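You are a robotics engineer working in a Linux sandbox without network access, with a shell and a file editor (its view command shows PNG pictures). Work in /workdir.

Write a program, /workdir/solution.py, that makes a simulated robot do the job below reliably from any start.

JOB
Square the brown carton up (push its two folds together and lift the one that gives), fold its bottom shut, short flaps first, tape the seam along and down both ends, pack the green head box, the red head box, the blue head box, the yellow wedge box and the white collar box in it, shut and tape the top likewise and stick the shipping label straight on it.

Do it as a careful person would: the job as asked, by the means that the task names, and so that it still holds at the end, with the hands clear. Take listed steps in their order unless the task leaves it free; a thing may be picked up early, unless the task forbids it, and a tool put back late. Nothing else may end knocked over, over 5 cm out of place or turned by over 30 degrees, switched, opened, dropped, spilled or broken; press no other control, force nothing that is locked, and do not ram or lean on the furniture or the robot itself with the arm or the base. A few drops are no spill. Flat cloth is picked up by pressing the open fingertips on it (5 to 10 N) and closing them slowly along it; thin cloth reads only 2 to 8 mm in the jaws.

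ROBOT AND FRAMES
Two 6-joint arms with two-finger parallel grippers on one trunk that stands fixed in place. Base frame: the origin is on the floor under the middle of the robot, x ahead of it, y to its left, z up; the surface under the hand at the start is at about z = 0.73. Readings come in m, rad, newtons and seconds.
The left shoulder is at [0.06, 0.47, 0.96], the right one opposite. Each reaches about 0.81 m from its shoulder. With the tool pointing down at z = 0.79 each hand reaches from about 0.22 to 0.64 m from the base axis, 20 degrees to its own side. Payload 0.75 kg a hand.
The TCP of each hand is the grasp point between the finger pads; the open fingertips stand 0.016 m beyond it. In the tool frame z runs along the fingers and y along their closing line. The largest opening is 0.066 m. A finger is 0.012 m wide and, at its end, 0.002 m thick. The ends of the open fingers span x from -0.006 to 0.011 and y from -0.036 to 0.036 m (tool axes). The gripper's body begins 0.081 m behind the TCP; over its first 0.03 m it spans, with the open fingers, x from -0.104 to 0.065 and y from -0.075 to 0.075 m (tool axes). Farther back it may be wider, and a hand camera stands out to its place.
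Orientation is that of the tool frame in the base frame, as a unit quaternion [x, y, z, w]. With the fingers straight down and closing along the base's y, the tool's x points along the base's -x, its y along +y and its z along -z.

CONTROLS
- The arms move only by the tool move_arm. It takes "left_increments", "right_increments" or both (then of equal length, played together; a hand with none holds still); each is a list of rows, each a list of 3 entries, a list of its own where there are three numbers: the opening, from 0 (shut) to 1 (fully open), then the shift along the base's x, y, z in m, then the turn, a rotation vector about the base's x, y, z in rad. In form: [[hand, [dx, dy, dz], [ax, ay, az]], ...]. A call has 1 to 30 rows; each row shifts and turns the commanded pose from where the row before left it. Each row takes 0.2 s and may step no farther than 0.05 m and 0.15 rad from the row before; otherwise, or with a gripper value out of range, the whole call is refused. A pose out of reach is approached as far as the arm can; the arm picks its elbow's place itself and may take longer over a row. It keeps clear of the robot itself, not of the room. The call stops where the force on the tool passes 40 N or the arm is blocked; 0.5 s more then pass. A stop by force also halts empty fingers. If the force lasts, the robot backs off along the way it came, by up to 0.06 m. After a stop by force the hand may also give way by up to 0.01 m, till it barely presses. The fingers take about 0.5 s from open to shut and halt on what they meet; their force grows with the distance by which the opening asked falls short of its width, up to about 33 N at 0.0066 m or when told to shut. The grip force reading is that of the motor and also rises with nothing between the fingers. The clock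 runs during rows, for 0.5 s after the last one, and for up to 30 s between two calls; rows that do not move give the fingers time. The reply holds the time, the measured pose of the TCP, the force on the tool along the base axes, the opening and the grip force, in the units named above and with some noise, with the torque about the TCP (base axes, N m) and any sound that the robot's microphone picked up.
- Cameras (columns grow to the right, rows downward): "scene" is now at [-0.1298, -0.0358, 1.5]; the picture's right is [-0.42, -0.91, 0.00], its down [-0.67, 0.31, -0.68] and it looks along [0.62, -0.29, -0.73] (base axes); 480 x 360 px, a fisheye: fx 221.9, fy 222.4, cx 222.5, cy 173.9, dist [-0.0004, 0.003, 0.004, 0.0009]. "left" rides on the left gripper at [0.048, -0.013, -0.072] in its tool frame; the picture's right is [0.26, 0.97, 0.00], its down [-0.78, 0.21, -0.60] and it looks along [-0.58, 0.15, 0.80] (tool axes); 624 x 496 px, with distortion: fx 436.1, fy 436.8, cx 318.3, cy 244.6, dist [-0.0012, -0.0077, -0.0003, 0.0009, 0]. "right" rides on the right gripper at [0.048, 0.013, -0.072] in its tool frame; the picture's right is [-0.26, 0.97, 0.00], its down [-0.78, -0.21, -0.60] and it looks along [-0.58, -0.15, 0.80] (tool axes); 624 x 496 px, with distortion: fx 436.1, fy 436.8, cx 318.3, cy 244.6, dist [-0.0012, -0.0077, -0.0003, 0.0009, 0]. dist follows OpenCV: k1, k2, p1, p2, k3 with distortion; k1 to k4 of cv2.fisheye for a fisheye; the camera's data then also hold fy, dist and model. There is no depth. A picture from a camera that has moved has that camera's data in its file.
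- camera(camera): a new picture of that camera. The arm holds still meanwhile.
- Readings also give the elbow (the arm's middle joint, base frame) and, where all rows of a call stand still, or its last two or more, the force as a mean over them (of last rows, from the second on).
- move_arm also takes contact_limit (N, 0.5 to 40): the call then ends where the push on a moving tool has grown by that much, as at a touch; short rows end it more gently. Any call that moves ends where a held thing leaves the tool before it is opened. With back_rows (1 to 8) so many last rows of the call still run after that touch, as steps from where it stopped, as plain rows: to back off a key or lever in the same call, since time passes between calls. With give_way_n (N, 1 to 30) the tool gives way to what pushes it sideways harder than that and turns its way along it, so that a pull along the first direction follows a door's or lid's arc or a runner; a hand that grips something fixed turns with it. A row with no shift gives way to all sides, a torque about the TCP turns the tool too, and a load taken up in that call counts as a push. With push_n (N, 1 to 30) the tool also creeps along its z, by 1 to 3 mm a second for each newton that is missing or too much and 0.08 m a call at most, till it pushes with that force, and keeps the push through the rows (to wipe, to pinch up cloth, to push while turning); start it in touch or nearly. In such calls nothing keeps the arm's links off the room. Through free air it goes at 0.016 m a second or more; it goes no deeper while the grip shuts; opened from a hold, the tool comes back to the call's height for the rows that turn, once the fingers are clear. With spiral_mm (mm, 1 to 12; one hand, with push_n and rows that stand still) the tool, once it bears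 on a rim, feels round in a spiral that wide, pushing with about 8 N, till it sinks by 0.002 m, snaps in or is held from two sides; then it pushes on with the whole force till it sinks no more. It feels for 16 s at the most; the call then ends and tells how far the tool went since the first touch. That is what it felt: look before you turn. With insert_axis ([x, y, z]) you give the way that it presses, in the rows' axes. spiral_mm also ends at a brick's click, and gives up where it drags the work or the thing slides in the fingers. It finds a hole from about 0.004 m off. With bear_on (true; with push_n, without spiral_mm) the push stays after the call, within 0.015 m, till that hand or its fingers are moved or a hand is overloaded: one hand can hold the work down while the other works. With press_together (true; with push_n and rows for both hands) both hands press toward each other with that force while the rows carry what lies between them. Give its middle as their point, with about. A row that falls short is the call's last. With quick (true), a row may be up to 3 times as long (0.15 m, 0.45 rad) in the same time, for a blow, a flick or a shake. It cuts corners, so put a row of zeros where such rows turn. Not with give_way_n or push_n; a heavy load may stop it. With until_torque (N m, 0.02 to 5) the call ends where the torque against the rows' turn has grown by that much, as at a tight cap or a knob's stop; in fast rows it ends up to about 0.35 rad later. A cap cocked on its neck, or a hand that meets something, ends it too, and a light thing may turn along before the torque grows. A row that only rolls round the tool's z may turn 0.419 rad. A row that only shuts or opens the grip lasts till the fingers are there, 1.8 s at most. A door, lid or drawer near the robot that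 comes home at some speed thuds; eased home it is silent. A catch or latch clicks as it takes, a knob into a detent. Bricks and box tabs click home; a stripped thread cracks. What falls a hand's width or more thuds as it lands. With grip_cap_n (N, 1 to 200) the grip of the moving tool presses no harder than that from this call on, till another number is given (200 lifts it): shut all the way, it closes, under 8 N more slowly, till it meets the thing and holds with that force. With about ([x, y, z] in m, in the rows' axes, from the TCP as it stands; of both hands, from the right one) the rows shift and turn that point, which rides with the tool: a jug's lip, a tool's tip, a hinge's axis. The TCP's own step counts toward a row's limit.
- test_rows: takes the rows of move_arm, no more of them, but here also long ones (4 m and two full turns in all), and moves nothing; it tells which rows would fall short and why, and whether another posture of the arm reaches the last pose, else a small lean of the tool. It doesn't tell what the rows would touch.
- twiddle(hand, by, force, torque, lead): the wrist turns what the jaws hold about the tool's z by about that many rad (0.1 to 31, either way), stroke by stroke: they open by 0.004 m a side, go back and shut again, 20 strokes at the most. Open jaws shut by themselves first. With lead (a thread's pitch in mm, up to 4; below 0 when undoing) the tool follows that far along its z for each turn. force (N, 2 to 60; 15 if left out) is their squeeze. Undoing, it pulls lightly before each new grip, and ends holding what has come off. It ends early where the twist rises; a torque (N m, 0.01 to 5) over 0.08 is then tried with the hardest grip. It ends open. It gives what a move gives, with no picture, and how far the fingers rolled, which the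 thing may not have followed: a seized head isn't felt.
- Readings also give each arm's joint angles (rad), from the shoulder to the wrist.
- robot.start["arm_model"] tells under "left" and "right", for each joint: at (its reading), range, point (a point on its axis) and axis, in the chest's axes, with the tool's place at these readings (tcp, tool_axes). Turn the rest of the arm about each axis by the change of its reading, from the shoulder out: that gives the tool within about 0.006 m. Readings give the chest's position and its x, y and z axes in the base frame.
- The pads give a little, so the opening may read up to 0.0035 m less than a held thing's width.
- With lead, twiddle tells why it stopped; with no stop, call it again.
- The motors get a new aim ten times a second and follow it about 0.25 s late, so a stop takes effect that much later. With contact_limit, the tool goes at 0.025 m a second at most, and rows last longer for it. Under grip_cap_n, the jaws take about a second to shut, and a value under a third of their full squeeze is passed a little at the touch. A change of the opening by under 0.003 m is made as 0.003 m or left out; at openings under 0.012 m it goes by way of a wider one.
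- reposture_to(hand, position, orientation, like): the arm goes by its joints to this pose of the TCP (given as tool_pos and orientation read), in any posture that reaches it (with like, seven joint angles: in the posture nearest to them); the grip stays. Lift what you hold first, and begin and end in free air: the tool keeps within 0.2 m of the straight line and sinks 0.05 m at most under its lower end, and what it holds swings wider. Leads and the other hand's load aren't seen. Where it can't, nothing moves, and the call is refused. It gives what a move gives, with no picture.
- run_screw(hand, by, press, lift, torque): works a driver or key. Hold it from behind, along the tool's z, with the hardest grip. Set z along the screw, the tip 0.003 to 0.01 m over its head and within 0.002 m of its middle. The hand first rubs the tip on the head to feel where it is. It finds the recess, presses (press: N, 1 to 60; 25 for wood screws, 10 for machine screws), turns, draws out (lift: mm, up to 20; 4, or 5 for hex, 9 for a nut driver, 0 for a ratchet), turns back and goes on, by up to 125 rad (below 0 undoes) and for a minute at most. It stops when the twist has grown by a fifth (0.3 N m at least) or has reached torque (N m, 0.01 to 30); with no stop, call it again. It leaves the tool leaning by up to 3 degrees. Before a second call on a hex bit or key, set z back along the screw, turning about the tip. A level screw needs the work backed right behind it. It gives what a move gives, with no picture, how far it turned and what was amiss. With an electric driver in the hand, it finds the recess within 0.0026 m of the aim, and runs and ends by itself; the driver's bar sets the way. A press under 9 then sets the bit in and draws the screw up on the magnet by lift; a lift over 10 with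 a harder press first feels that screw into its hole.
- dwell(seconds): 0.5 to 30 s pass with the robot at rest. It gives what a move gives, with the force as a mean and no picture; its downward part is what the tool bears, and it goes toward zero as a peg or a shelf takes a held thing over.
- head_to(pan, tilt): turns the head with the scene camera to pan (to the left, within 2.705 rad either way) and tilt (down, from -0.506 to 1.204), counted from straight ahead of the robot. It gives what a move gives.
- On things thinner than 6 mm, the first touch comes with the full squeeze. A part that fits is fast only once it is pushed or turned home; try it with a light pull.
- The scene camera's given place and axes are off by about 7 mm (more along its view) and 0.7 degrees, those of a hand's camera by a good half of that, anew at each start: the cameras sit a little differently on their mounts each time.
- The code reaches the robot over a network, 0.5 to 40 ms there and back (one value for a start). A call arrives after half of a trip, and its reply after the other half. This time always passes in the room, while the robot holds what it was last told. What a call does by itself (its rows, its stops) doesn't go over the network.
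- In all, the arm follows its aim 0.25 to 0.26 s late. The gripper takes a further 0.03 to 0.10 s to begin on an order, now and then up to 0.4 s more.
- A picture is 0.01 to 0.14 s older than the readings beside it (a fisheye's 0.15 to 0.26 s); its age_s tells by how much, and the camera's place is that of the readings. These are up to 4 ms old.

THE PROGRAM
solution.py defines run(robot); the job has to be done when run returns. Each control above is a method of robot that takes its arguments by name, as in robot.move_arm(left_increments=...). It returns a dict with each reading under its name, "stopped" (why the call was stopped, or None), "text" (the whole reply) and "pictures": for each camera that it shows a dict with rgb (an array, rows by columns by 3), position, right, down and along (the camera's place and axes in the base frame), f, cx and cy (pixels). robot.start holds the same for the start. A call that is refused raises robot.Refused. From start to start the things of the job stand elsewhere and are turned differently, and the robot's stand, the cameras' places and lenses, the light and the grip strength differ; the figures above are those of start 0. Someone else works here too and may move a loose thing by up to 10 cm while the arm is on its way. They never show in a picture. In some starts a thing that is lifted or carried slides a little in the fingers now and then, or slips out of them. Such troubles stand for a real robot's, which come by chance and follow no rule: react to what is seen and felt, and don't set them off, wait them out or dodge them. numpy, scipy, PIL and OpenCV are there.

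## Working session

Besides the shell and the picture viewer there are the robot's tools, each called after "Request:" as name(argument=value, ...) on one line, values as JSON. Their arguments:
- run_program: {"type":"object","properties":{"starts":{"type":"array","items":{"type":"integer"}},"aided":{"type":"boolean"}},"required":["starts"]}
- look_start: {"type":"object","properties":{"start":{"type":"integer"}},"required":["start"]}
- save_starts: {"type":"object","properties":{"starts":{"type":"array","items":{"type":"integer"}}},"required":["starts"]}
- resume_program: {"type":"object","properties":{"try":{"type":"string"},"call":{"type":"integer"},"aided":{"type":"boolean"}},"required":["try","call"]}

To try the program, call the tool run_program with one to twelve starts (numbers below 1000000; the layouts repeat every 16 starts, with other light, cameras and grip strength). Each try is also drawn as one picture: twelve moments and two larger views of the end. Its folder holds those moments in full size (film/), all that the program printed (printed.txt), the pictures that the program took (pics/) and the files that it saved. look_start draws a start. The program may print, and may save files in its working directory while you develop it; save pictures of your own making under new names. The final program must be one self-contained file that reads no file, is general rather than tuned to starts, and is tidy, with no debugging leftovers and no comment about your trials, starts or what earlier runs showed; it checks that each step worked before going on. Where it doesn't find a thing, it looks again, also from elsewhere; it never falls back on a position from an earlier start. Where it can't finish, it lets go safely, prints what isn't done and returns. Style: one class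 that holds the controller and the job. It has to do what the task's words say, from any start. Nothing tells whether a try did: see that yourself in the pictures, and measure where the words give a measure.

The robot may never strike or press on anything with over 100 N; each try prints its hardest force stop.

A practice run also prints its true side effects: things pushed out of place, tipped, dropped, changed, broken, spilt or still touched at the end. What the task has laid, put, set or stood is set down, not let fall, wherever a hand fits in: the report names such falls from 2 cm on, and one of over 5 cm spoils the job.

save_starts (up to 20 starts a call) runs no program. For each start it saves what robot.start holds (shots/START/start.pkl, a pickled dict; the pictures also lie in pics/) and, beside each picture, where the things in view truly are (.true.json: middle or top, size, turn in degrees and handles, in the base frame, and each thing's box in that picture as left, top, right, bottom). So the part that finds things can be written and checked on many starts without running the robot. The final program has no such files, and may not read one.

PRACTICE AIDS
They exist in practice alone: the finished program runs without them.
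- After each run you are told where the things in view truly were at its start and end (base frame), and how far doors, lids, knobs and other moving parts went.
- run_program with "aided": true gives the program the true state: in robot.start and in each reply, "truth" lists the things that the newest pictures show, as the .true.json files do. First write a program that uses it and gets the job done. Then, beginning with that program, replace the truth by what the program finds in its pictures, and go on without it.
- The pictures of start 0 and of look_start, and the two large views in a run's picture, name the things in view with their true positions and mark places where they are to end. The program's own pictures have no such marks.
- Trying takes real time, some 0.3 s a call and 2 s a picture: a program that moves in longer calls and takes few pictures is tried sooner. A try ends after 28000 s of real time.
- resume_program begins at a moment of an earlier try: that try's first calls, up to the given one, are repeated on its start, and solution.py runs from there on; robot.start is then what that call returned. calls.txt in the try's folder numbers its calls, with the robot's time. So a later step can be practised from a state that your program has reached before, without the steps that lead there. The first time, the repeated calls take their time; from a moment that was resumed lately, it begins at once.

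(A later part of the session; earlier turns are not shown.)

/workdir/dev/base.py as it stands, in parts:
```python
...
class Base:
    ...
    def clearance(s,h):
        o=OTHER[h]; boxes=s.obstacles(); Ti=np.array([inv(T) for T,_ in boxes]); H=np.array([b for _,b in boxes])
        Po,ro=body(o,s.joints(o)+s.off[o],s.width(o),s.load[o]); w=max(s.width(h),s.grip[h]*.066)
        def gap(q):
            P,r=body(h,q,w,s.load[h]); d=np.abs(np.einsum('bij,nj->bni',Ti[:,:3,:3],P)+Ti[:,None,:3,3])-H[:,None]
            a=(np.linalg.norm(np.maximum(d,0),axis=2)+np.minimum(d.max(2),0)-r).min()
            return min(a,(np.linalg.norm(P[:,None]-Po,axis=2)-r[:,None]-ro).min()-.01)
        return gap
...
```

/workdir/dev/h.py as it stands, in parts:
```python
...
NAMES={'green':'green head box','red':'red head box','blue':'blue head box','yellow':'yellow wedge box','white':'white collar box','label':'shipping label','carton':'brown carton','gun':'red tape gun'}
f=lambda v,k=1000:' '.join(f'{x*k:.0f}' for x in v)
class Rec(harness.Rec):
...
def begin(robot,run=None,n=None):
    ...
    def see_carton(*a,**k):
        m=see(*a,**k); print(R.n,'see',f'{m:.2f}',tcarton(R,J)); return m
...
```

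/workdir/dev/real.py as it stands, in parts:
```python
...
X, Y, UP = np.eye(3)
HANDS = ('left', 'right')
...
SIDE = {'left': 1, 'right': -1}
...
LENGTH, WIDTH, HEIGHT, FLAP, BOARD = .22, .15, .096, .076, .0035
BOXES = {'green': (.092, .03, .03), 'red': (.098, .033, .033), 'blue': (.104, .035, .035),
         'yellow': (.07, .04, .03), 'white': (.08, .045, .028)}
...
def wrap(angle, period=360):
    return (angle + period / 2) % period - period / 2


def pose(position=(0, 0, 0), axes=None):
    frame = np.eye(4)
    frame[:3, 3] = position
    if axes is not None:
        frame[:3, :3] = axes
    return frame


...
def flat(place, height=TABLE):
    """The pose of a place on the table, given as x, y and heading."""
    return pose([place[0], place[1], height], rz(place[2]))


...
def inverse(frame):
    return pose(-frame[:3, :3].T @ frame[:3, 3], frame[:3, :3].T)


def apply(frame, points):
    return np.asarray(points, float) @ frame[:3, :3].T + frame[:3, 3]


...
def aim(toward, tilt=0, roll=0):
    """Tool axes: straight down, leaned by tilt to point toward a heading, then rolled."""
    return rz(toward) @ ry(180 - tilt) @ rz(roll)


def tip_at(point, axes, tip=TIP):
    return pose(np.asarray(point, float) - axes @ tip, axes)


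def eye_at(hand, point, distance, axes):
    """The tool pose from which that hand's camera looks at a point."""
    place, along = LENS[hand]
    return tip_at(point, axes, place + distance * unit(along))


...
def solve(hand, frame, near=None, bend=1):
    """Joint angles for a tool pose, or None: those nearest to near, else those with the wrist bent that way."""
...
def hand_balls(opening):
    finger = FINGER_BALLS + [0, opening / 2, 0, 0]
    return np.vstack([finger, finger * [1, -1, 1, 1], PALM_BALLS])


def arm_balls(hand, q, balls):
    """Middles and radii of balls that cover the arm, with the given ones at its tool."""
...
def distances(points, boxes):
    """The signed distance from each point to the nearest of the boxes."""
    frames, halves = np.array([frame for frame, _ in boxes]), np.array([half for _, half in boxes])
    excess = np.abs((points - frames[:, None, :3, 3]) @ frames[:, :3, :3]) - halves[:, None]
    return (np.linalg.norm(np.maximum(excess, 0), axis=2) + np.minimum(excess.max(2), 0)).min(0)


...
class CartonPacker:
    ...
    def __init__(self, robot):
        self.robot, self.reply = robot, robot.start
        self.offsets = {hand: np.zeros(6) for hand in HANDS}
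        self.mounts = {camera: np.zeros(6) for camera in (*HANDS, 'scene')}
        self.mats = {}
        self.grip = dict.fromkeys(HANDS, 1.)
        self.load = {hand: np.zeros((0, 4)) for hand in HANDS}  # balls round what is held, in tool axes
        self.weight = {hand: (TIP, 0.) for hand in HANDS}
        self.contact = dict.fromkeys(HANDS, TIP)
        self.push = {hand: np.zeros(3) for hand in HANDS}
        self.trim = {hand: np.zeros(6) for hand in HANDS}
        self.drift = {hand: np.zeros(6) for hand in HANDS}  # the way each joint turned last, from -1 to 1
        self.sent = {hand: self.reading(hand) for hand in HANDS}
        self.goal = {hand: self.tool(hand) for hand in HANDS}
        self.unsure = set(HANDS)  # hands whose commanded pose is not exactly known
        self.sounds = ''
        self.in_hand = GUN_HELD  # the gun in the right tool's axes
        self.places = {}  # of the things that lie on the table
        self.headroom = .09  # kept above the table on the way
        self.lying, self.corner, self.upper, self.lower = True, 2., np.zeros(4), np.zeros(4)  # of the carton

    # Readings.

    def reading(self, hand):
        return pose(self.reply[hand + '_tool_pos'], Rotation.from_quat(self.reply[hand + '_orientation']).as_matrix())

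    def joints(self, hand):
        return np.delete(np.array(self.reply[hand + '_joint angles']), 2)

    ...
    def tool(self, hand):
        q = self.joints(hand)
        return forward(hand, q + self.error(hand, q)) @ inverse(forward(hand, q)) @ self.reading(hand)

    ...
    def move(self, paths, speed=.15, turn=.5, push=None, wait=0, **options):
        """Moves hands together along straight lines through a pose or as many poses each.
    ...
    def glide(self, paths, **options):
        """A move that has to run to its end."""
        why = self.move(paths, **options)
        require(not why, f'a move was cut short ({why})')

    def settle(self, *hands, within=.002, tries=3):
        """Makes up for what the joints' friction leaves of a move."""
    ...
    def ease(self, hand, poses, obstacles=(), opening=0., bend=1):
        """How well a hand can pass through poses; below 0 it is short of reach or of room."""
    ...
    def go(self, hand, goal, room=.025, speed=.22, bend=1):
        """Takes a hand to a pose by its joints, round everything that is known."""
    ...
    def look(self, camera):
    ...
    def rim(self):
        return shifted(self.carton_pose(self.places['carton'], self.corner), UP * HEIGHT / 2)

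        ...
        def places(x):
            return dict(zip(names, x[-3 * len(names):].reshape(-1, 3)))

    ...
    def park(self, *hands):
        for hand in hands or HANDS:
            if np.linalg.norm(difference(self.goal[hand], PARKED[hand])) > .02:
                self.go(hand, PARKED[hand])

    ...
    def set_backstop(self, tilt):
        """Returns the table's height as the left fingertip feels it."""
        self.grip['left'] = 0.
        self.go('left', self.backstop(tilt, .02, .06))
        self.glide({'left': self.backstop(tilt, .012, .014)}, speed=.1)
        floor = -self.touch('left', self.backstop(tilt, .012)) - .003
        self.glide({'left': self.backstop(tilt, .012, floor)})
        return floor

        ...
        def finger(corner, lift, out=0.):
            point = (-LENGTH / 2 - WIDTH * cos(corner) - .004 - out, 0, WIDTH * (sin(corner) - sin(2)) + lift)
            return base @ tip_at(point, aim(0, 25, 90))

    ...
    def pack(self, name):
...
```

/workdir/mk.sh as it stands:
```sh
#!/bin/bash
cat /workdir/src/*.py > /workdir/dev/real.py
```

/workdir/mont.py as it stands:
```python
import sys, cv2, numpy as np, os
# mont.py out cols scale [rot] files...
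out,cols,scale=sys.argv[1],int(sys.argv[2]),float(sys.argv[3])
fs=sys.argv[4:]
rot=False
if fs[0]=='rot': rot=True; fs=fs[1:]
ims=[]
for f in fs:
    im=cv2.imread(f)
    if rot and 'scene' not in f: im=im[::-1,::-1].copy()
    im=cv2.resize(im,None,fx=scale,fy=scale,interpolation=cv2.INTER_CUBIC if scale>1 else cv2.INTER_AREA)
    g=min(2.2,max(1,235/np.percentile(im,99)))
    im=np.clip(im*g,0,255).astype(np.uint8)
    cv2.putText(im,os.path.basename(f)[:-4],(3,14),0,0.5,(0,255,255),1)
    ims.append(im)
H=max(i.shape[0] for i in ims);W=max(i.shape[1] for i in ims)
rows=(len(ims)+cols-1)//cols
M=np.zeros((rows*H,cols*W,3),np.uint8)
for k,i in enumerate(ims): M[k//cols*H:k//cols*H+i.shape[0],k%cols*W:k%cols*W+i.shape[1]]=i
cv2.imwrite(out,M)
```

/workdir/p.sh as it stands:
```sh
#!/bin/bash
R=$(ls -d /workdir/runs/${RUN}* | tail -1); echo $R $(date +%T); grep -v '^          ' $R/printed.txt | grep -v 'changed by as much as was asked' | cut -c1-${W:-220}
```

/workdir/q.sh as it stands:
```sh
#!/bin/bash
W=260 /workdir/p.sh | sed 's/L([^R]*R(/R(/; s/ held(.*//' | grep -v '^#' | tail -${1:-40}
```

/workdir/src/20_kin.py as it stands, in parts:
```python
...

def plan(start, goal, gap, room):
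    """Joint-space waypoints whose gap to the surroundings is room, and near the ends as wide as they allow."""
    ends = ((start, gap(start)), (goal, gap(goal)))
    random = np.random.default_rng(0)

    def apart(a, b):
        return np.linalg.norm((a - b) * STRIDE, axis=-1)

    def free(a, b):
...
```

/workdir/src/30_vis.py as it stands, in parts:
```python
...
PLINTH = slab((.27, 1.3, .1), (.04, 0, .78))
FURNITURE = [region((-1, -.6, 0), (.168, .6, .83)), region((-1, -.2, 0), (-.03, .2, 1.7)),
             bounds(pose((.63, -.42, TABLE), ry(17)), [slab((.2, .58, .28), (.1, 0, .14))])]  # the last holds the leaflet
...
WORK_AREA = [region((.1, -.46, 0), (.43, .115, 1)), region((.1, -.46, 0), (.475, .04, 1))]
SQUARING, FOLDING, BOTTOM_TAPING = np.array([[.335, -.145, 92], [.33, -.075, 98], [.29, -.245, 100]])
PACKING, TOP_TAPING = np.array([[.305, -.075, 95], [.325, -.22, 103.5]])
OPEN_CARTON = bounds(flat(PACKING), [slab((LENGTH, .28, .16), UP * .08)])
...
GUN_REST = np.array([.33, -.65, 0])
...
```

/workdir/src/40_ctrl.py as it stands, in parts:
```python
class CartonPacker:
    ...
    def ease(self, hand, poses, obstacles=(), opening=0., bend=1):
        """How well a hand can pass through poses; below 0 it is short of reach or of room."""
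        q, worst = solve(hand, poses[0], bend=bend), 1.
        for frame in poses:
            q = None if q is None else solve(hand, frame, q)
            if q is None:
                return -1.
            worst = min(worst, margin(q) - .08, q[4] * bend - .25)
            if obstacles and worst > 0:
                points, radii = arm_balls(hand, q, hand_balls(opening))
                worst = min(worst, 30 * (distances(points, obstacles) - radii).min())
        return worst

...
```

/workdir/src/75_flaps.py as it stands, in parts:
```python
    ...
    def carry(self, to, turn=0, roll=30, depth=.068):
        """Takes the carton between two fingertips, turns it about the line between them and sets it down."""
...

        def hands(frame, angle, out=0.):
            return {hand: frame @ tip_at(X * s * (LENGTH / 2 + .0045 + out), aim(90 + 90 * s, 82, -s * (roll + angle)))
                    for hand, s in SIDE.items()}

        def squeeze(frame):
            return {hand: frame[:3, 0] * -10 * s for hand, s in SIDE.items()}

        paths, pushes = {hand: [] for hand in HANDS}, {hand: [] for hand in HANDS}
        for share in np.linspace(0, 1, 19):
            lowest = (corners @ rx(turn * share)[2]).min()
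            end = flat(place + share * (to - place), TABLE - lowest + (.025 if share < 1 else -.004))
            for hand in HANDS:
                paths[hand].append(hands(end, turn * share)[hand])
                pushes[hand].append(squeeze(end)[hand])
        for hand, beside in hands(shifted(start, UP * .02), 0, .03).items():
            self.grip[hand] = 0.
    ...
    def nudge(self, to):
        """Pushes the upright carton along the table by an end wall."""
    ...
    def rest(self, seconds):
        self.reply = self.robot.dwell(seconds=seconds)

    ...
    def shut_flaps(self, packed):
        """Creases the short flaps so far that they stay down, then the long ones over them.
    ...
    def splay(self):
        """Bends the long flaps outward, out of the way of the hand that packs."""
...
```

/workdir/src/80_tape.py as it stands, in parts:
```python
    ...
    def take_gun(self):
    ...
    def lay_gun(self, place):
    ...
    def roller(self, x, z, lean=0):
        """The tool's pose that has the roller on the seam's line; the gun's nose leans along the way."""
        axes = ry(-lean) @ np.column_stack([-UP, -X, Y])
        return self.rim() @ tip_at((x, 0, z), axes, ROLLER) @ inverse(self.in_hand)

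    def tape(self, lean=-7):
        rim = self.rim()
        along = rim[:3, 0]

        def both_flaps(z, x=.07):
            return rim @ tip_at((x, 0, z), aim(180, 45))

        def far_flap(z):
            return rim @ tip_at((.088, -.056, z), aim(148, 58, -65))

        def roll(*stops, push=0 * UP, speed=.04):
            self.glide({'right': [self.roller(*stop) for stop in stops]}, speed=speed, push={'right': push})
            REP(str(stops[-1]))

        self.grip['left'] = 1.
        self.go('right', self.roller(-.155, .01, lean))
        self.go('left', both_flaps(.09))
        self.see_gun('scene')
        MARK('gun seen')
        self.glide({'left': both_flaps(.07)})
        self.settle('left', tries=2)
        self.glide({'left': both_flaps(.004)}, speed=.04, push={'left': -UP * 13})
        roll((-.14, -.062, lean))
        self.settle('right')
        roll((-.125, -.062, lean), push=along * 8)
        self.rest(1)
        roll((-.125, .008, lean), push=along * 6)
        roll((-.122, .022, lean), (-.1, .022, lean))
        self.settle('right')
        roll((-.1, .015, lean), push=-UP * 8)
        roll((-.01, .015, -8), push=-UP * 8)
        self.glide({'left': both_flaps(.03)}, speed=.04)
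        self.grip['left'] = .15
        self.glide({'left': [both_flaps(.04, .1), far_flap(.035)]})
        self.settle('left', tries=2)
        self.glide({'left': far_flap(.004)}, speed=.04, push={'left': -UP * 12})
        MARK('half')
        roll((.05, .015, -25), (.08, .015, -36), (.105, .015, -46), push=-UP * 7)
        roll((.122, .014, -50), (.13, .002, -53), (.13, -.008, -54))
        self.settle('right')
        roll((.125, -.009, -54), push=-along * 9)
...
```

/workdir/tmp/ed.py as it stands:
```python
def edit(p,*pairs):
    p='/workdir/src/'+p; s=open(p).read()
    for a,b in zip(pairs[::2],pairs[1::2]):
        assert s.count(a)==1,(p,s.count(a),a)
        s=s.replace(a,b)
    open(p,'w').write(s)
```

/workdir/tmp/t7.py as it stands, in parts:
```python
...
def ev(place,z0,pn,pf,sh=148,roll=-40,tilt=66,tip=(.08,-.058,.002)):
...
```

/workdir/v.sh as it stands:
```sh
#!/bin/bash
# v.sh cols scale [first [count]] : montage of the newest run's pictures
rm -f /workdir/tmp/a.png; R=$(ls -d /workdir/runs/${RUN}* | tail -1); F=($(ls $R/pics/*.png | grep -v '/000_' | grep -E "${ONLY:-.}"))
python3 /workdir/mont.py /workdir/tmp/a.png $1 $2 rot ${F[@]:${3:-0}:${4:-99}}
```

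```bash
cd /workdir/tmp; python3 tc.py 075 258 274 | cut -c1-150; cat tc.py; grep -E "^2(58|6[0-9]|7[0-3])" ../runs/075*/printed.txt | cut -c1-90; ls ../runs/075*/film; cat ../runs/075*/calls.txt | tail -30 | cut -c1-100 | head -20
```

```text
258 move_a 294 -244 854 h99.9 t0.1 {'fb': 90, 'ft': 1, 'rb': 97, 'bb': 90, 'lb': 96, 'lt': 0} L -1 5 22 R 1 -4 8 rip, rip
259 move_a 294 -244 854 h99.9 t0.1 {'fb': 90, 'ft': 1, 'rb': 97, 'bb': 90, 'lb': 96, 'lt': 0} L 1 -0 -2 R -0 -4 8 
260 move_a 294 -244 854 h99.9 t0.1 {'fb': 90, 'rb': 97, 'bb': 90, 'bt': 0, 'lb': 96, 'lt': 0} L -5 6 1 R 0 -3 8 
261 move_a 294 -244 854 h100.1 t0.0 {'fb': 90, 'rb': 97, 'bb': 90, 'bt': 0, 'lb': 96, 'lt': 0} L -1 4 20 R 0 -3 6 
262 move_a 296 -244 854 h100.1 t0.2 {'fb': 90, 'rb': 97, 'bb': 90, 'bt': 1, 'lb': 96, 'lt': 0} L -1 5 20 R 1 -7 -1 rip, rip, rip, rip
263 move_a 296 -244 854 h100.1 t0.1 {'fb': 90, 'rb': 97, 'bb': 90, 'bt': 1, 'lb': 96, 'lt': 0} L -2 4 21 R -0 -5 -3 
264 move_a 296 -244 854 h100.1 t0.1 {'fb': 90, 'rb': 97, 'bb': 90, 'bt': 1, 'lb': 96, 'lt': 0} L -3 5 20 R 0 -2 -2 
265 move_a 296 -244 854 h100.1 t0.1 {'fb': 90, 'rb': 97, 'bb': 90, 'bt': 1, 'lb': 96, 'lt': 0} L -1 5 20 R 0 1 -3 
266 move_a 296 -244 854 h99.9 t0.1 {'fb': 90, 'rb': 97, 'bb': 90, 'bt': 2, 'lb': 96, 'lt': 0} L -2 4 19 R -1 12 -3 rip
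267 move_a 296 -244 854 h100.0 t0.1 {'fb': 90, 'rb': 97, 'bb': 90, 'bt': 2, 'lb': 96, 'lt': 0} L -2 4 19 R -1 6 -2 rip
268 move_a 296 -244 854 h100.0 t0.1 {'fb': 90, 'rb': 97, 'bb': 90, 'bt': 2, 'lb': 96, 'lt': 0} L -2 5 20 R 0 1 -6 snap
269 move_a 292 -238 891 h100.6 t10.7 {'fb': 90, 'bb': 90, 'bt': 1, 'lb': 96, 'lt': 0} L -0 0 -4 R 0 -1 -7 
270 move_a 290 -238 898 h100.7 t12.9 {'fb': 90, 'bb': 90, 'bt': 1, 'lb': 95, 'lt': 0} L -1 0 -2 R 1 1 -2 
271 move_a 274 -232 854 h101.7 t0.0 {'fb': 90, 'rb': 96, 'bb': 90, 'lb': 95, 'lt': 0} L -1 -0 -2 R 0 -0 -3 
272 move_a 274 -232 854 h101.7 t0.0 {'fb': 90, 'rb': 96, 'bb': 90, 'lb': 95, 'lt': 0} L 0 0 -1 R 1 0 -2 
273 move_a 274 -232 854 h101.7 t0.0 {'fb': 90, 'rb': 96, 'bb': 90, 'lb': 95, 'lt': 0} L 0 -1 -2 R 2 0 0 
274 move_a 274 -232 854 h101.7 t0.0 {'fb': 90, 'rb': 96, 'bb': 90, 'lb': 95, 'lt': 0} L 1 0 -1 R -1 1 2 
import sys; sys.path.insert(0,'/workdir/dev')
from h import *
run=sys.argv[1]; a,b=map(int,sys.argv[2:4])
for n,name,kw,r in load(run):
    if a<=n<=b and 'truth' in r:
        class T:
            def T(s): return {t['name']:t for t in r['truth']}
        try:
            C,sh,fl=harness.true_carton(T()); x=C[:3,0]*np.sign(C[1,0]); print(n,name[:6],f(C[:3,3]),f'h{bearing(x):.1f} t{np.degrees(np.arccos(min(1,np.abs(C[2,:3]).max()))):.1f}',{k:round(v) for k,v in fl.items()},'L',f(r.get('left_wrist_force',[]),1),'R',f(r.get('right_wrist_force',[]),1),r.get('heard',''))
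        except Exception as e: print(n,name,'?')
258 (-0.01, 0.015, -8) L(282 -172 908) e(1 2 2) F(-1 5 22) w65 R(318 -260 1099) e(2 -3 3) 
262 (0.105, 0.015, -46) L(333 -144 909) e(0 3 3) F(-1 5 20) w6 R(277 -36 1059) e(0 -2 -3) 
263 (0.13, -0.008, -54) L(333 -144 909) e(0 3 3) F(-2 4 21) w6 R(269 9 1027) e(-0 -1 4) F(
266 (0.125, -0.009, -54) L(333 -144 909) e(1 3 3) F(-2 4 19) w6 R(275 1 1017) e(5 -3 -6) F
267 (0.125, -0.058, -55) L(333 -144 909) e(1 3 3) F(-2 4 19) w6 R(276 0 969) e(6 -6 -2) F(
268 (0.12, 0.13, -10) L(334 -144 909) e(1 3 3) F(-2 5 20) w6 R(292 -123 1203) e(-1 0 -7) F
273 laid L(333 -145 963) e(0 1 1) F(0 -1 -2) w9 R(389 -651 741) e(5 -1 2) F(2 0 0) w22 | r
00_399s.png
01_399s.png
02_413s.png
03_413s.png
04_437s.png
05_437s.png
06_467s.png
07_467s.png
08_482s.png
09_482s.png
10_499s.png
11_499s.png
254 426.3 s move_arm
255 427.8 s move_arm
256 428.6 s move_arm
257 429.9 s move_arm
258 432.8 s move_arm
259 434.4 s move_arm
260 437.1 s move_arm
261 438.4 s move_arm
262 445.0 s move_arm
263 447.3 s move_arm
264 448.1 s move_arm
265 448.8 s move_arm
266 449.9 s move_arm
267 452.2 s move_arm
268 458.6 s move_arm
269 460.0 s move_arm
270 466.9 s move_arm
271 469.1 s move_arm
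272 469.8 s move_arm
273 472.7 s move_arm
```

```bash
cd /workdir; python3 - <<'E'
import cv2,numpy as np
a=[cv2.imread(f'runs/075_start1/film/{n}.png') for n in ('04_437s','06_467s','07_467s','05_437s')]
print([x.shape for x in a])
cv2.imwrite('tmp/a.png',np.hstack([cv2.resize(x,None,fx=700/x.shape[1],fy=700/x.shape[1]) for x in a[1:3]]))
E
```

```text
[(400, 640, 3), (400, 640, 3), (400, 640, 3), (400, 640, 3)]
```

View /workdir/tmp/a.png

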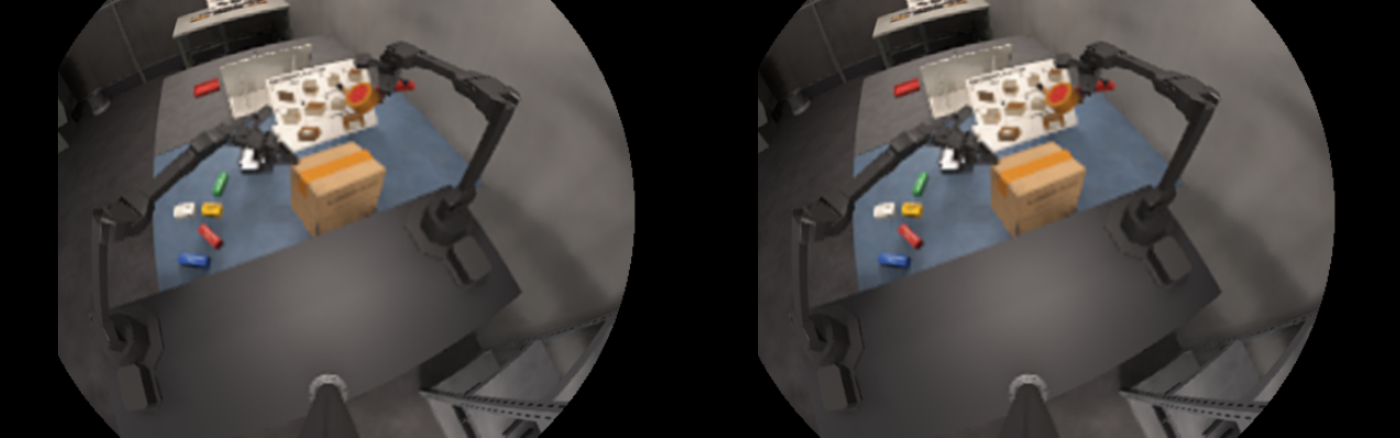

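```bash
cd /workdir/tmp; cat > t9.py <<'E'
from t7 import *
import itertools
def flank(tilt,roll): return cos(tilt)-sin(tilt)*(.15*abs(cos(roll))+.4*abs(sin(roll)))
def prep(place,z0):
    W=flat(place,z0); G=[];A=[]
    S=[(-.01,.015,-8),(.02,.015,-16),(.05,.015,-25),(.065,.015,-30),(.08,.015,-36),(.105,.015,-46),(.122,.014,-50),(.13,-.008,-54),(.125,-.035,-55),(.125,-.06,-55),(.15,-.05,-45),(.15,.04,-20)]
    for x,z,l in S:
        Gp=W@tip_at((x,0,z),ry(-l)@np.column_stack([-UP,-X,Y]),ROLLER); T=Gp@inverse(H); q=solve('right',T)
        if q is not None: A.append(np.column_stack(arm_balls('right',q,hand_balls(.022))))
        G+= [(Gp@pose(ROLL),np.array([.05,.05,.029])),(Gp@pose((.21,-.015,0)),np.array([.038,.035,.031]))]
    return W,G,np.vstack(A)
def evl(P,sh,tilt,roll,tip):
    W,G,A=P; T=W@tip_at(tip,aim(sh,tilt,roll)); q=solve('left',T)
    if q is None: return -99,0,0,0
    p,r=arm_balls('left',q,hand_balls(0.))
    return (.594-np.linalg.norm(T[:3,3]-T[:3,2]*TOOL-SHOULDER['left']))*1000,(distances(p,G)-r).min()*1000,(np.linalg.norm(p[:,None]-A[:,:3],axis=2)-r[:,None]-A[:,3]).min()*1000,np.degrees(abs(q[4]))
if __name__=='__main__':
 for place,z0 in (((.29,-.245,100),.902),((.29,-.23,103),.902),((.305,-.225,103),.828)):
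  P=prep(place,z0); print(place,'now',np.round(evl(P,148,58,-65,(.088,-.056,.002))),np.round(ev(place,z0,-6,-54)[:3]))
  for lo in (.3,.4,.5):
    res=[]
    for sh,tilt,roll,x,y in itertools.product(range(120,171,8),range(30,71,4),range(-130,131,10),(.06,.075,.09),(-.056,)):
        if lo<=flank(tilt,roll)<lo+.1:
            e=evl(P,sh,tilt,roll,(x,y,.002)); res.append((min(e[0]/2,e[1],e[2]/2,e[3]-10),sh,tilt,roll,x,round(flank(tilt,roll),2),np.round(e)))
    res.sort(key=lambda r:-r[0]); [print('  ',r[1:]) for r in res[:3]]
E
python3 t9.py
```

```text
(0.29, -0.245, 100) now [26. 14. 57. 56.] [25. 33. 17.]
   (144, 62, 0, 0.09, 0.34, array([23., 12., 42., 61.]))
   (144, 58, 10, 0.09, 0.35, array([19.,  9., 32., 61.]))
   (144, 58, -10, 0.09, 0.35, array([18.,  8., 42., 61.]))
   (144, 58, 0, 0.09, 0.4, array([19.,  7., 43., 61.]))
   (144, 54, 10, 0.09, 0.41, array([14.,  6., 26., 62.]))
   (144, 54, -10, 0.09, 0.41, array([13.,  4., 42., 63.]))
   (144, 50, 0, 0.09, 0.53, array([ 7.,  0., 31., 65.]))
   (144, 46, 10, 0.09, 0.54, array([ 1., -2., 15., 68.]))
   (144, 46, -10, 0.09, 0.54, array([ 0., -3., 37., 68.]))
(0.29, -0.23, 103) now [51. 14. 57. 51.] [22. 31. 16.]
   (144, 50, -70, 0.09, 0.32, array([29., 13., 53., 58.]))
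   (136, 62, 0, 0.09, 0.34, array([24., 21., 54., 66.]))
   (144, 62, 0, 0.09, 0.34, array([48., 12., 42., 56.]))
   (136, 58, 0, 0.09, 0.4, array([20., 21., 49., 66.]))
   (136, 54, 10, 0.09, 0.41, array([17., 17., 32., 67.]))
   (136, 54, 0, 0.09, 0.47, array([16., 17., 42., 67.]))
   (136, 50, 0, 0.09, 0.53, array([11., 13., 36., 69.]))
   (136, 46, 0, 0.09, 0.59, array([ 5.,  8., 28., 71.]))
   (144, 38, -70, 0.09, 0.53, array([ 7.,  2., 42., 68.]))
(0.305, -0.225, 103) now [48. 14. 57. 50.] [30. 17. 22.]
   (144, 50, -70, 0.09, 0.32, array([31., 13., 53., 55.]))
   (144, 62, 0, 0.09, 0.34, array([44., 12., 42., 55.]))
   (144, 50, -60, 0.09, 0.32, array([31., 11., 51., 55.]))
   (136, 58, 0, 0.09, 0.4, array([18., 21., 49., 64.]))
   (136, 54, 10, 0.09, 0.41, array([16., 17., 32., 64.]))
   (136, 54, 0, 0.09, 0.47, array([15., 17., 42., 64.]))
   (136, 50, 0, 0.09, 0.53, array([12., 13., 36., 65.]))
   (136, 46, 0, 0.09, 0.59, array([ 8.,  8., 28., 66.]))
   (136, 46, -10, 0.09, 0.54, array([ 7.,  8., 39., 66.]))
```

```bash
cd /workdir/tmp; cat > t10.py <<'E'
from t9 import *
def near(place,z0,pn):
    W=flat(place,z0); o=[]
    for x,z,l in [(-.15,.01,-8),(-.14,-.066,-8),(-.125,-.066,pn),(-.115,-.066,pn),(-.125,.008,pn),(-.1,.02,pn-3)]:
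        T=W@tip_at((x,0,z),ry(-l)@np.column_stack([-UP,-X,Y]),ROLLER)@inverse(H); q=solve('right',T); o.append(np.degrees(q))
    o=np.array(o); return o[:,4].min(),175-np.abs(o[:,[3,5]]).max()
for place,z0 in (((.295,-.232,102.5),.902),((.305,-.23,102),.902),((.305,-.235,103),.902),((.31,-.235,102),.902),((.315,-.225,103),.828),((.305,-.23,102),.828),((.295,-.23,102),.828)):
    P=prep(place,z0); print(place,z0,np.round(evl(P,141,55,0,(.088,-.056,.002))),'far',round(ev(place,z0,-6,-54)[0]),[np.round(near(place,z0,pn)) for pn in (-3,0,3)])
E
python3 t10.py
```

```text
(0.295, -0.232, 102.5) 0.902 [23. 10. 40. 62.] far 22 [array([28., 22.]), array([24., 12.]), array([21.,  1.])]
(0.305, -0.23, 102) 0.902 [16. 10. 40. 64.] far 18 [array([26., 22.]), array([23., 13.]), array([20.,  2.])]
(0.305, -0.235, 103) 0.902 [16. 10. 40. 63.] far 27 [array([24., 16.]), array([21.,  6.]), array([20., -5.])]
(0.31, -0.235, 102) 0.902 [ 9. 10. 40. 66.] far 23 [array([25., 19.]), array([21.,  9.]), array([20., -3.])]
(0.315, -0.225, 103) 0.828 [22. 10. 40. 59.] far 30 [array([14., 35.]), array([ 7., 20.]), array([2., 1.])]
(0.305, -0.23, 102) 0.828 [20. 10. 40. 60.] far 31 [array([15., 37.]), array([ 9., 23.]), array([2., 4.])]
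(0.295, -0.23, 102) 0.828 [26. 10. 40. 58.] far 31 [array([17., 39.]), array([10., 26.]), array([3., 7.])]
```

```bash
cd /workdir/tmp; cat > e1.py <<'E'
from ed import edit
edit('80_tape.py',
"aim(148, 58, -65))","aim(141, 55))",
"def tape(self, lean=-7):","def tape(self):",
"self.roller(-.155, .01, lean))","self.roller(-.155, .01, -8))",
"""        roll((-.14, -.062, lean))
        self.settle('right')
        roll((-.125, -.062, lean), push=along * 8)
        self.rest(1)
        roll((-.125, .008, lean), push=along * 6)
        roll((-.122, .022, lean), (-.1, .022, lean))
        self.settle('right')
        roll((-.1, .015, lean), push=-UP * 8)
""","""        self.sounds = ''
        for lean in -3, -1, -1:
            roll((-.14, 0, -8), (-.14, -.066, -8))
            self.settle('right')
            roll((-.125, -.066, lean), push=along * 8)
            self.rest(1)
            roll((-.125, .008, lean), push=along * 7, speed=.03)
            if 'rip' in self.sounds:
                break
        roll((-.122, .022, -5), (-.1, .022, -6))
        self.settle('right')
        roll((-.1, .015, -6), push=-UP * 8)
""","self.grip['left'] = .15","self.grip['left'] = 0.")
edit('30_vis.py',"[.29, -.245, 100]]","[.3, -.23, 102]]","[[.305, -.075, 95], [.325, -.22, 103.5]]","[[.295, -.075, 92], [.31, -.225, 102.5]]",
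"(.168, .6, .83)","(.175, .6, .83)")
edit('75_flaps.py',
"""        def hands(frame, angle, out=0.):
            return {hand: frame @ tip_at(X * s * (LENGTH / 2 + .0045 + out), aim(90 + 90 * s, 82, -s * (roll + angle)))
                    for hand, s in SIDE.items()}
""","""        def finger(hand, frame, angle, out=0.):
            s = SIDE[hand]
            return frame @ tip_at(X * s * (LENGTH / 2 + .0045 + out), aim(90 + 90 * s - yaw[hand], 82, -s * (roll + angle)))

        def hands(frame, angle, out=0.):
            return {hand: finger(hand, frame, angle, out) for hand in HANDS}
""",
"""        paths, pushes =""","""        yaw = dict.fromkeys(HANDS, 0)
        while yaw['left'] < 9 and self.ease('left', [finger('left', start, 0, .03)], FURNITURE) < .3:
            yaw['left'] += 1.5
        print('#yaw', yaw)
        paths, pushes =""")
E
python3 e1.py; cd ..; ./mk.sh; cat > dev/x.py <<'E'
from h import *
def boxes(R,J):
    for k in BOXES:
        t=R.T().get(NAMES[k])
        if t and t['centre'][0]<.42 and abs(t['centre'][1]+.075)<.12: print('    ',k,f(apply(inverse(J.rim()),t['centre'])),round(wrap(t['yaw']-J.places['carton'][2],180)),t['tilt'])
def ends(J):
    W=J.rim(); J.grip['left']=J.grip['right']=1
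    J.go('left',eye_at('left',apply(W,(.11,0,-.02)),.2,W[:3,:3]@aim(180,25))); J.look('left')
    J.go('right',eye_at('right',apply(W,(-.11,0,-.02)),.2,W[:3,:3]@aim(0,25))); J.look('right')
def run(robot):
    R,J,mark,rep=begin(robot,'066_start1',224)
    J.carry(BOTTOM_TAPING); mark('carried')
    J.take_gun(); mark('gun')
    J.tape(); mark('taped')
    J.lay_gun(GUN_REST); J.grip['left']=1; J.park('left'); J.see_carton()
    ends(J); mark('end')
    J.carry(PACKING,-180,195); mark('flipped')
    J.splay(); mark('splayed')
    if 'Dry' in str(robot): J.see_packed=lambda *a:True
    for k in BOXES: J.pack(k); J.look('scene'); boxes(R,J); mark(k)
    J.see_carton()
    J.shut_flaps(True); mark('shut')
    J.nudge(TOP_TAPING); mark('nudged')
    J.take_gun(); mark('gun')
    J.tape(); mark('taped')
    J.lay_gun(GUN_REST); J.grip['left']=1; J.park('left'); J.see_carton()
    ends(J); mark('end')
E
python3 dev/dr.py
```

```text
dry ok 476.0000000000005
#yaw {'left': 0, 'right': 0}
#yaw {'left': 9.0, 'right': 0}
tight carry:1313/go:804 left 0.05 [ 48.   8. 111.  12.   9. -20.]
tight tape:1540/go:804 left 0.05 [62. 32. 79. 15. -9. 16.]
tight tape:1550/roll:1535 right 0.05 [ 28. -28. 155. -92.   9. -82.]
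tight tape:1552/roll:1535 right 0.05 [ 28. -30. 153. -82.   9. -92.]
```

```bash
cd /workdir/tmp; cat > e1.py <<'E'
from ed import edit
edit('20_kin.py',"def plan(","""def clearance(hand, q, opening, boxes):
    points, radii = arm_balls(hand, q, hand_balls(opening))
    return (distances(points, boxes) - radii).min()


def plan(""")
edit('40_ctrl.py',"""                points, radii = arm_balls(hand, q, hand_balls(opening))
                worst = min(worst, 30 * (distances(points, obstacles) - radii).min())
""","""                worst = min(worst, 30 * clearance(hand, q, opening, obstacles))
""")
edit('75_flaps.py',"self.ease('left', [finger('left', start, 0, .03)], FURNITURE) < .3:","clearance('left', solve('left', finger('left', start, 0, .03)), 0, FURNITURE) < .012:")
E
python3 e1.py; cd ..; ./mk.sh; python3 dev/dr.py
```

```text
dry ok 476.0000000000005
#yaw {'left': 0, 'right': 0}
#yaw {'left': 9.0, 'right': 0}
tight carry:1317/go:808 left 0.05 [ 48.   8. 111.  12.   9. -20.]
tight tape:1544/go:808 left 0.05 [62. 32. 79. 15. -9. 16.]
tight tape:1554/roll:1539 right 0.05 [ 28. -28. 155. -92.   9. -82.]
tight tape:1556/roll:1539 right 0.05 [ 28. -30. 153. -82.   9. -92.]
```

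Request:
resume_program(try="066_start1", call=224, aided=true)

```text
start 1: the program ran to its end; ended at 556 s after 92 calls; force stops 0; side effects: order carton back top is still touched; order carton front top is still touched; picture: runs/076_start1/film.png
truly, at the start (base frame, m): brown carton middle [0.399, -0.112, 0.732], turned -81.0 degrees; green head box middle [0.565, 0.11, 0.745], turned -137.0 degrees; brown carton inside top [0.357, -0.118, 0.808], turned -81.0 degrees; red head box middle [0.257, 0.096, 0.746], turned 177.0 degrees; blue head box middle [0.283, 0.256, 0.747], turned -116.0 degrees; yellow wedge box middle [0.432, 0.091, 0.745], turned -81.0 degrees; white collar box middle [0.49, 0.265, 0.744], turned -105.0 degrees; shipping label middle [0.575, -0.041, 0.805], turned -110.0 degrees; brown carton back wall middle [0.423, -0.26, 0.741], turned to 178.0 degrees (shut 90.0, open 0.0); brown carton back bottom flap middle [0.338, -0.273, 0.741], turned to 0.0 degrees (shut 90.0, open 0.0); brown carton front bottom flap middle [0.314, -0.125, 0.732], turned to 0.0 degrees (shut 90.0, open 0.0); brown carton left wall middle [0.393, -0.077, 0.738], turned to 2.0 degrees (shut 90.0, open 0.0); brown carton left bottom flap middle [0.312, -0.09, 0.738], turned to 0.0 degrees (shut 90.0, open 0.0); brown carton back top flap middle [0.508, -0.246, 0.741], turned to 0.0 degrees (shut 90.0, open 0.0); brown carton front top flap middle [0.484, -0.098, 0.732], turned to 0.0 degrees (shut 90.0, open 0.0); brown carton left top flap middle [0.475, -0.064, 0.738], turned to 0.0 degrees (shut 90.0, open 0.0)
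truly, at the end (base frame, m): brown carton middle [0.362, -0.064, 0.78], turned -84.0 degrees; green head box middle [0.551, 0.11, 0.745], turned 150.0 degrees; blue head box middle [0.283, 0.256, 0.747], turned -116.0 degrees; yellow wedge box middle [0.448, 0.16, 0.745], turned -120.0 degrees; white collar box middle [0.49, 0.265, 0.744], turned -105.0 degrees; shipping label middle [0.575, -0.041, 0.805], turned -110.0 degrees; brown carton front top flap middle [0.399, -0.061, 0.836], turned to -78.3 degrees (shut 90.0, open 0.0); brown carton back top flap middle [0.173, -0.089, 0.84], turned to -71.5 degrees (shut 90.0, open 0.0); brown carton back wall middle [0.209, -0.086, 0.78], turned to 92.6 degrees (shut 90.0, open 0.0); brown carton front bottom flap middle [0.324, -0.068, 0.732], turned to 90.1 degrees (shut 90.0, open 0.0); brown carton left top flap middle [0.275, 0.036, 0.862], turned to -0.0 degrees (shut 90.0, open 0.0); brown carton right top flap middle [0.296, -0.186, 0.862], turned to -0.0 degrees (shut 90.0, open 0.0); brown carton back bottom flap middle [0.247, -0.082, 0.732], turned to 90.3 degrees (shut 90.0, open 0.0); brown carton right wall middle [0.296, -0.186, 0.78], turned to 87.4 degrees (shut 90.0, open 0.0); brown carton left wall middle [0.275, 0.036, 0.78], turned to 87.4 degrees (shut 90.0, open 0.0); brown carton right bottom flap middle [0.291, -0.149, 0.738], turned to 94.0 degrees (shut 90.0, open 0.0)
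truly, parts that move: brown carton back wall turns from 90 (shut) to 0 (open) degrees: 178 at the start, 89.7 to 178 on the way, 92.6 at the end; brown carton back bottom flap turns from 90 (shut) to 0 (open) degrees: 0 at the start, 0 to 90.5 on the way, 90.3 at the end; brown carton front bottom flap turns from 90 (shut) to 0 (open) degrees: 0 at the start, 0 to 90.5 on the way, 90.1 at the end; brown carton left wall turns from 90 (shut) to 0 (open) degrees: 2 at the start, 2 to 90.3 on the way, 87.4 at the end; brown carton left bottom flap turns from 90 (shut) to 0 (open) degrees: 0 at the start, 0 to 95.5 on the way, 92.4 at the end; brown carton back top flap turns from 90 (shut) to 0 (open) degrees: 0 at the start, -71.5 to 0 on the way, -71.5 at the end; brown carton front top flap turns from 90 (shut) to 0 (open) degrees: 0 at the start, -78.3 to 4.4 on the way, -78.3 at the end; brown carton left top flap turns from 90 (shut) to 0 (open) degrees: 0 at the start, 0 to 0 on the way, -0 at the end
h17) est c94 [90 90 90 90]
305 see 0.93 true(289 -76 780 h93 c87 t0) t[1 -0 -1 -0] err(-1 3 0 h-2) est c85 [0 0 -0 0]
== flipped @305 t=537.4 real=408
312 {'left': 15, 'right': 15} L(206 -73 873) e(2 1 -1) F(7 -5 -1) w0 R(370 -69 874) e(-1 3 -0) F(-6 3 0) w0 | true(287 -74 780 h96 c87 t0) t[-16 -0 -17 -0] err(1 1 -0 h-6) est c85 [0 0 -0 0]
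314 {'left': 35, 'right': 35} L(193 -73 870) e(4 1 2) F(8 -2 3) w0 R(383 -70 870) e(-3 2 2) F(-9 -2 4) w0 | true(286 -75 780 h96 c87 t0) t[-29 -0 -27 -0] err(2 2 0 h-6) est c85 [0 0 -0 0]
315 {'left': 55, 'right': 55} L(175 -74 857) e(-1 -0 -1) F(6 -3 5) w0 R(398 -70 859) e(-2 1 2) F(-9 -1 5) w0 | true(286 -74 780 h96 c87 t0) t[-53 -0 -56 -0] err(2 2 -0 h-6) est c85 [0 0 -0 0]
   [316] left hand  SHORT row 2 (row 2: the arm would meet the robot's body; short by 0.009 m and 0.0 rad)
FAILED RuntimeError('a move was cut short (left hand out of reach, approached as far as the arm can)') ['run:18', 'splay:1442', 'bend:1391', 'glide:742', 'require:567']
                                                                                                                                                                                                                                                                                                                                                                                                                                                                                                                                                                                                                                                                                                                                                                                                                                                                                                                                                                                                                                                                                                                                                                                                                                                                                                                                                                                                                                                                                                                                                            .
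```

```bash
cd /workdir; ./q.sh 50 | head -42 | cut -c1-170; ./v.sh 3 .7
```

```text
/workdir/runs/076_start1 16:31:23
231 squeezed R(312 -186 833) e(-1 1 -1) F(-2 -12 0) w0 | true(314 -73 854 h92 c87 t0) b[53 97 53 95] err(-0 0 -0 h-2) est c88 [53 92 53 92]
232 down R(323 -341 833) e(-1 1 2) F(-1 -11 7) w0 | true(307 -228 854 h101 c87 t0) b[53 97 53 95] err(6 156 -0 h-12) est c88 [53 92 53 92]
235 see 0.93 true(304 -229 854 h102 c87 t0) b[53 97 53 95] err(-1 0 -0 h0) est c93 [53 92 53 92]
== carried @235 t=384.1 real=40
237 refind gun right True 303 -529 1 err 1,0,-1
241 gripped R(355 -527 738) e(-1 0 -1) F(2 -1 1) w22 | roller(-331 -168 -143) psi90 ax(0 -0 100) est-true(1 16 -83)
242 swung R(397 -517 832) e(-0 0 -1) F(-0 0 -8) w22 | roller(-327 -200 -132) psi4 ax(1 -46 89) est-true(-2 5 -1)
== gun @243 t=399.5 real=72
248 see gun roller(-156 -11 21) psi-8 ax(1 100 -3) est-true(2 4 -2)
== gun seen @248 t=413.0 real=109
252 (-0.14, -0.066, -8) R(358 -366 1021) e(2 1 5) F(-1 0 -1) w22 | roller(-137 -8 -60) psi-8 ax(-1 100 -2) est-true(1 2 -1)
254 (-0.125, -0.066, -3) R(354 -361 1015) e(-2 7 1) F(2 -2 -4) w24 | roller(-128 -1 -66) psi-8 ax(-7 100 0) est-true(19 2 1)
256 (-0.125, 0.008, -3) R(353 -359 1090) e(-3 9 2) F(-0 -1 -6) w24 | roller(-123 -4 9) psi-6 ax(-3 100 -2) est-true(19 5 2)
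257 (-0.14, -0.066, -8) R(356 -366 1018) e(0 2 2) F(-1 1 -2) w22 | roller(-140 -9 -66) psi-9 ax(-1 100 -3) est-true(4 6 2)
259 (-0.125, -0.066, -1) R(356 -368 1014) e(-1 6 0) F(3 -3 -2) w24 | roller(-129 -4 -69) psi-5 ax(-5 100 -2) est-true(18 4 5)
261 (-0.125, 0.008, -1) R(353 -368 1086) e(-3 6 -1) F(1 -2 -6) w24 | roller(-128 -7 3) psi-5 ax(1 100 -3) est-true(19 10 5)
262 (-0.14, -0.066, -8) R(356 -369 1015) e(0 -1 -1) F(-1 2 -2) w22 | roller(-146 -8 -72) psi-10 ax(-3 100 -4) est-true(5 8 5)
263 (-0.125, -0.066, -1) R(356 -368 1014) e(-1 7 1) F(2 -1 -2) w24 | roller(-127 -9 -72) psi-5 ax(2 100 -4) est-true(17 9 8)
265 (-0.125, 0.008, -1) R(353 -367 1085) e(-3 7 -2) F(1 -2 -6) w24 | roller(-128 -6 -1) psi-5 ax(-2 100 -4) est-true(20 9 8)
266 (-0.1, 0.022, -6) R(348 -338 1105) e(-0 -3 1) F(-1 -3 -4) w22 | roller(-111 -14 17) psi-9 ax(2 100 -7) est-true(8 13 6)
   [268] heard rip
268 (-0.1, 0.015, -6) R(351 -335 1106) e(3 0 9) F(2 0 17) w22 | roller(-109 -13 16) psi-8 ax(0 100 -5) est-true(8 5 7)
   [269] heard rip, rip
269 (-0.01, 0.015, -8) R(331 -245 1101) e(3 -4 4) F(1 -4 11) w24 | roller(-47 -2 16) psi-18 ax(-9 100 2) est-true(30 -4 3)
== half @274 t=458.5 real=226
   [275] heard rip, rip, rip
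275 (0.105, 0.015, -46) R(276 -21 1054) e(-2 -2 -9) F(-0 -6 -2) w24 | roller(85 6 16) psi-52 ax(-3 100 4) est-true(22 3 -11)
   [276] heard snap, rip
276 (0.13, -0.008, -54) R(264 26 1030) e(-5 1 6) F(0 -1 -1) w22 | roller(128 4 -3) psi-54 ax(0 100 -3) est-true(8 -0 -1)
280 (0.125, -0.009, -54) R(291 2 1019) e(22 -16 -4) F(-1 9 1) w22 | roller(131 0 -5) psi-57 ax(22 98 2) est-true(6 -11 -1)
   [281] heard snap
281 (0.125, -0.058, -55) R(292 3 960) e(23 -17 -12) F(1 -1 -2) w23 | roller(173 -4 -83) psi-48 ax(27 96 0) est-true(-17 -9 20)
== down @281 t=473.1 real=266
282 (0.12, 0.13, -10) R(306 -114 1198) e(8 -5 -14) F(-0 -0 -6) w23 | roller(195 -8 114) psi-3 ax(21 98 5) est-true(-26 -3 3)
== taped @283 t=480.8 real=283
287 laid R(390 -653 742) e(6 -3 3) F(1 -1 -0) w22 | roller(-462 -109 -148) psi-82 ax(-6 -3 100) est-true(6 22 -74)
291 see 0.94 true(326 -285 854 h109 c87 t0) b[90 97 90 ?] err(-0 -0 -0 h0) est c94 [90 90 90 90]
== end @295 t=509.4 real=342
300 squeezed R(363 -394 834) e(0 -1 -0) F(7 -14 -2) w0 | true(326 -286 854 h109 c87 t0) b[90 97 90 95] err(-1 1 -0 h1) est c94 [90 90 90 90]
302 down R(299 -190 798) e(-0 -1 2) F(-1 -12 7) w0 | true(291 -76 782 h93 c87 t1) t[? -0 ? 0] err(34 -209 72 h17) est c94 [90 90 90 90]
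305 see 0.93 true(289 -76 780 h93 c87 t0) t[1 -0 -1 -0] err(-1 3 0 h-2) est c85 [0 0 -0 0]
```

View /workdir/tmp/a.png

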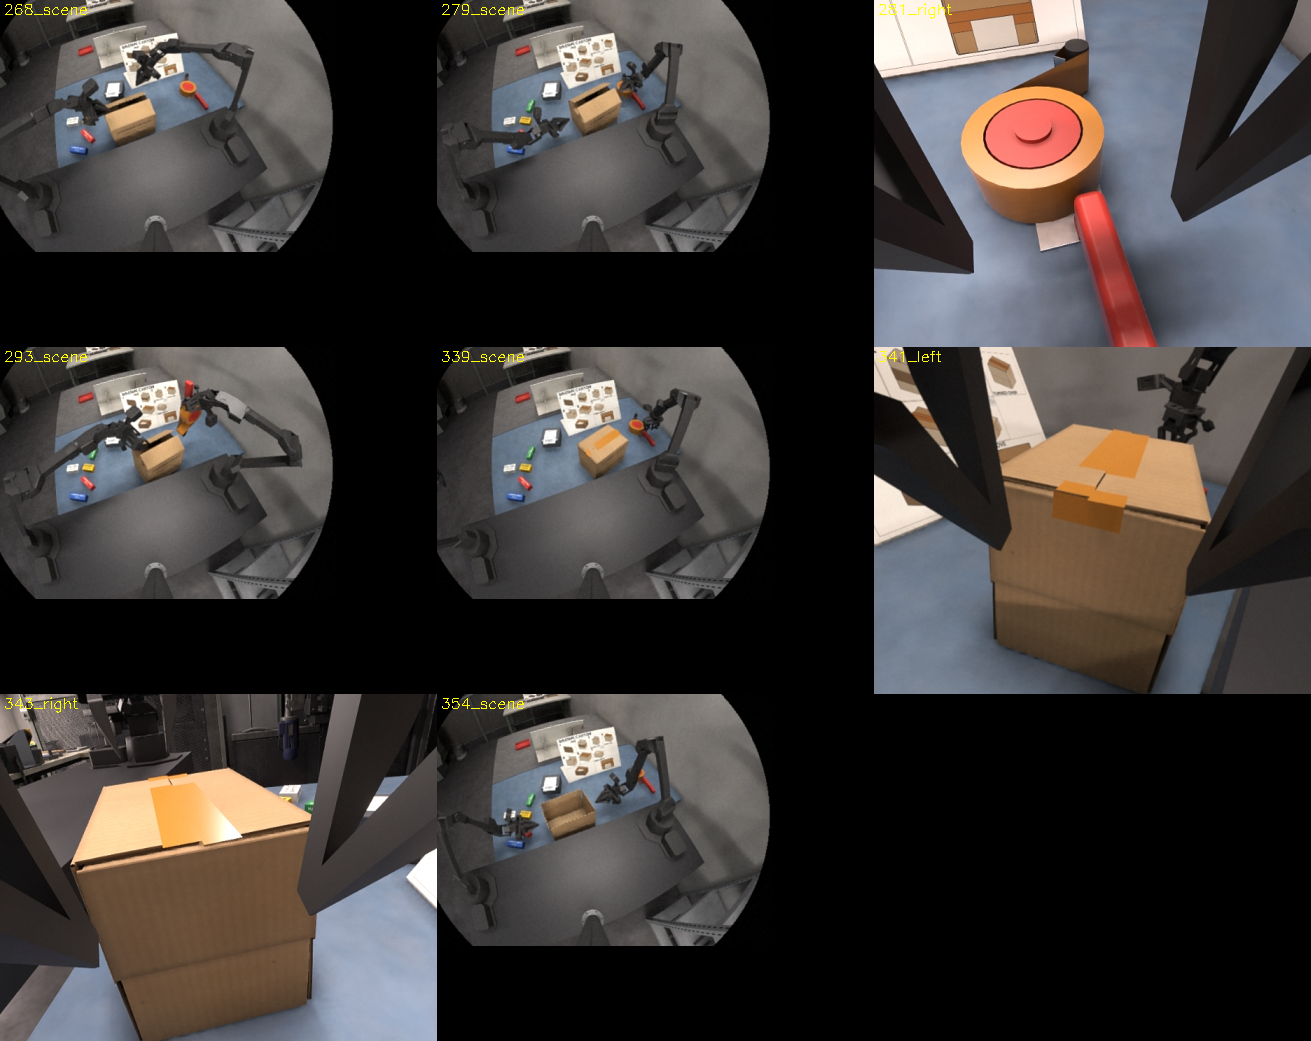

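```bash
cd /workdir; cat > dev/x.py <<'E'
from h import *
def run(robot):
    R,J,mark,rep=begin(robot,'076_start1',248)
    rim=J.rim(); along=rim[:3,0]
    def both(z,x=.07): return rim@tip_at((x,0,z),aim(180,45))
    J.glide({'left': both(.07)}); J.settle('left', tries=2)
    J.glide({'left': both(.004)}, speed=.04, push={'left': -UP * 13})
    J.glide({'right':J.roller(-.14,-.066,-6)},speed=.06); J.settle('right'); mark('ready'); rep('ready',['right'])
    for n in (2,3.5,5,7):
        J.glide({'right':J.roller(-.122,-.066,-4)},speed=.04); rep(f'touch',['right'])
        o=dict(push_n=n,insert_axis=along.tolist())
        J.move({'right':J.goal['right']},wait=12,**o); rep(f'push {n}',['right']); print('   ',J.reply['text'][-260:].replace('\n',' | '))
        J.move({'right':J.roller(-.122,-.015,-4)},speed=.02,**o); rep(f'up',['right'])
        if 'rip' in J.sounds: break
        J.sent['right']=J.reading('right'); J.goal['right']=J.tool('right'); J.trim['right']*=0
        J.glide({'right':[J.roller(-.14,-.015,-6),J.roller(-.14,-.066,-6)]},speed=.06); J.settle('right')
E
python3 dev/dr.py
```

```text
dry ok 45.70000000000002
```

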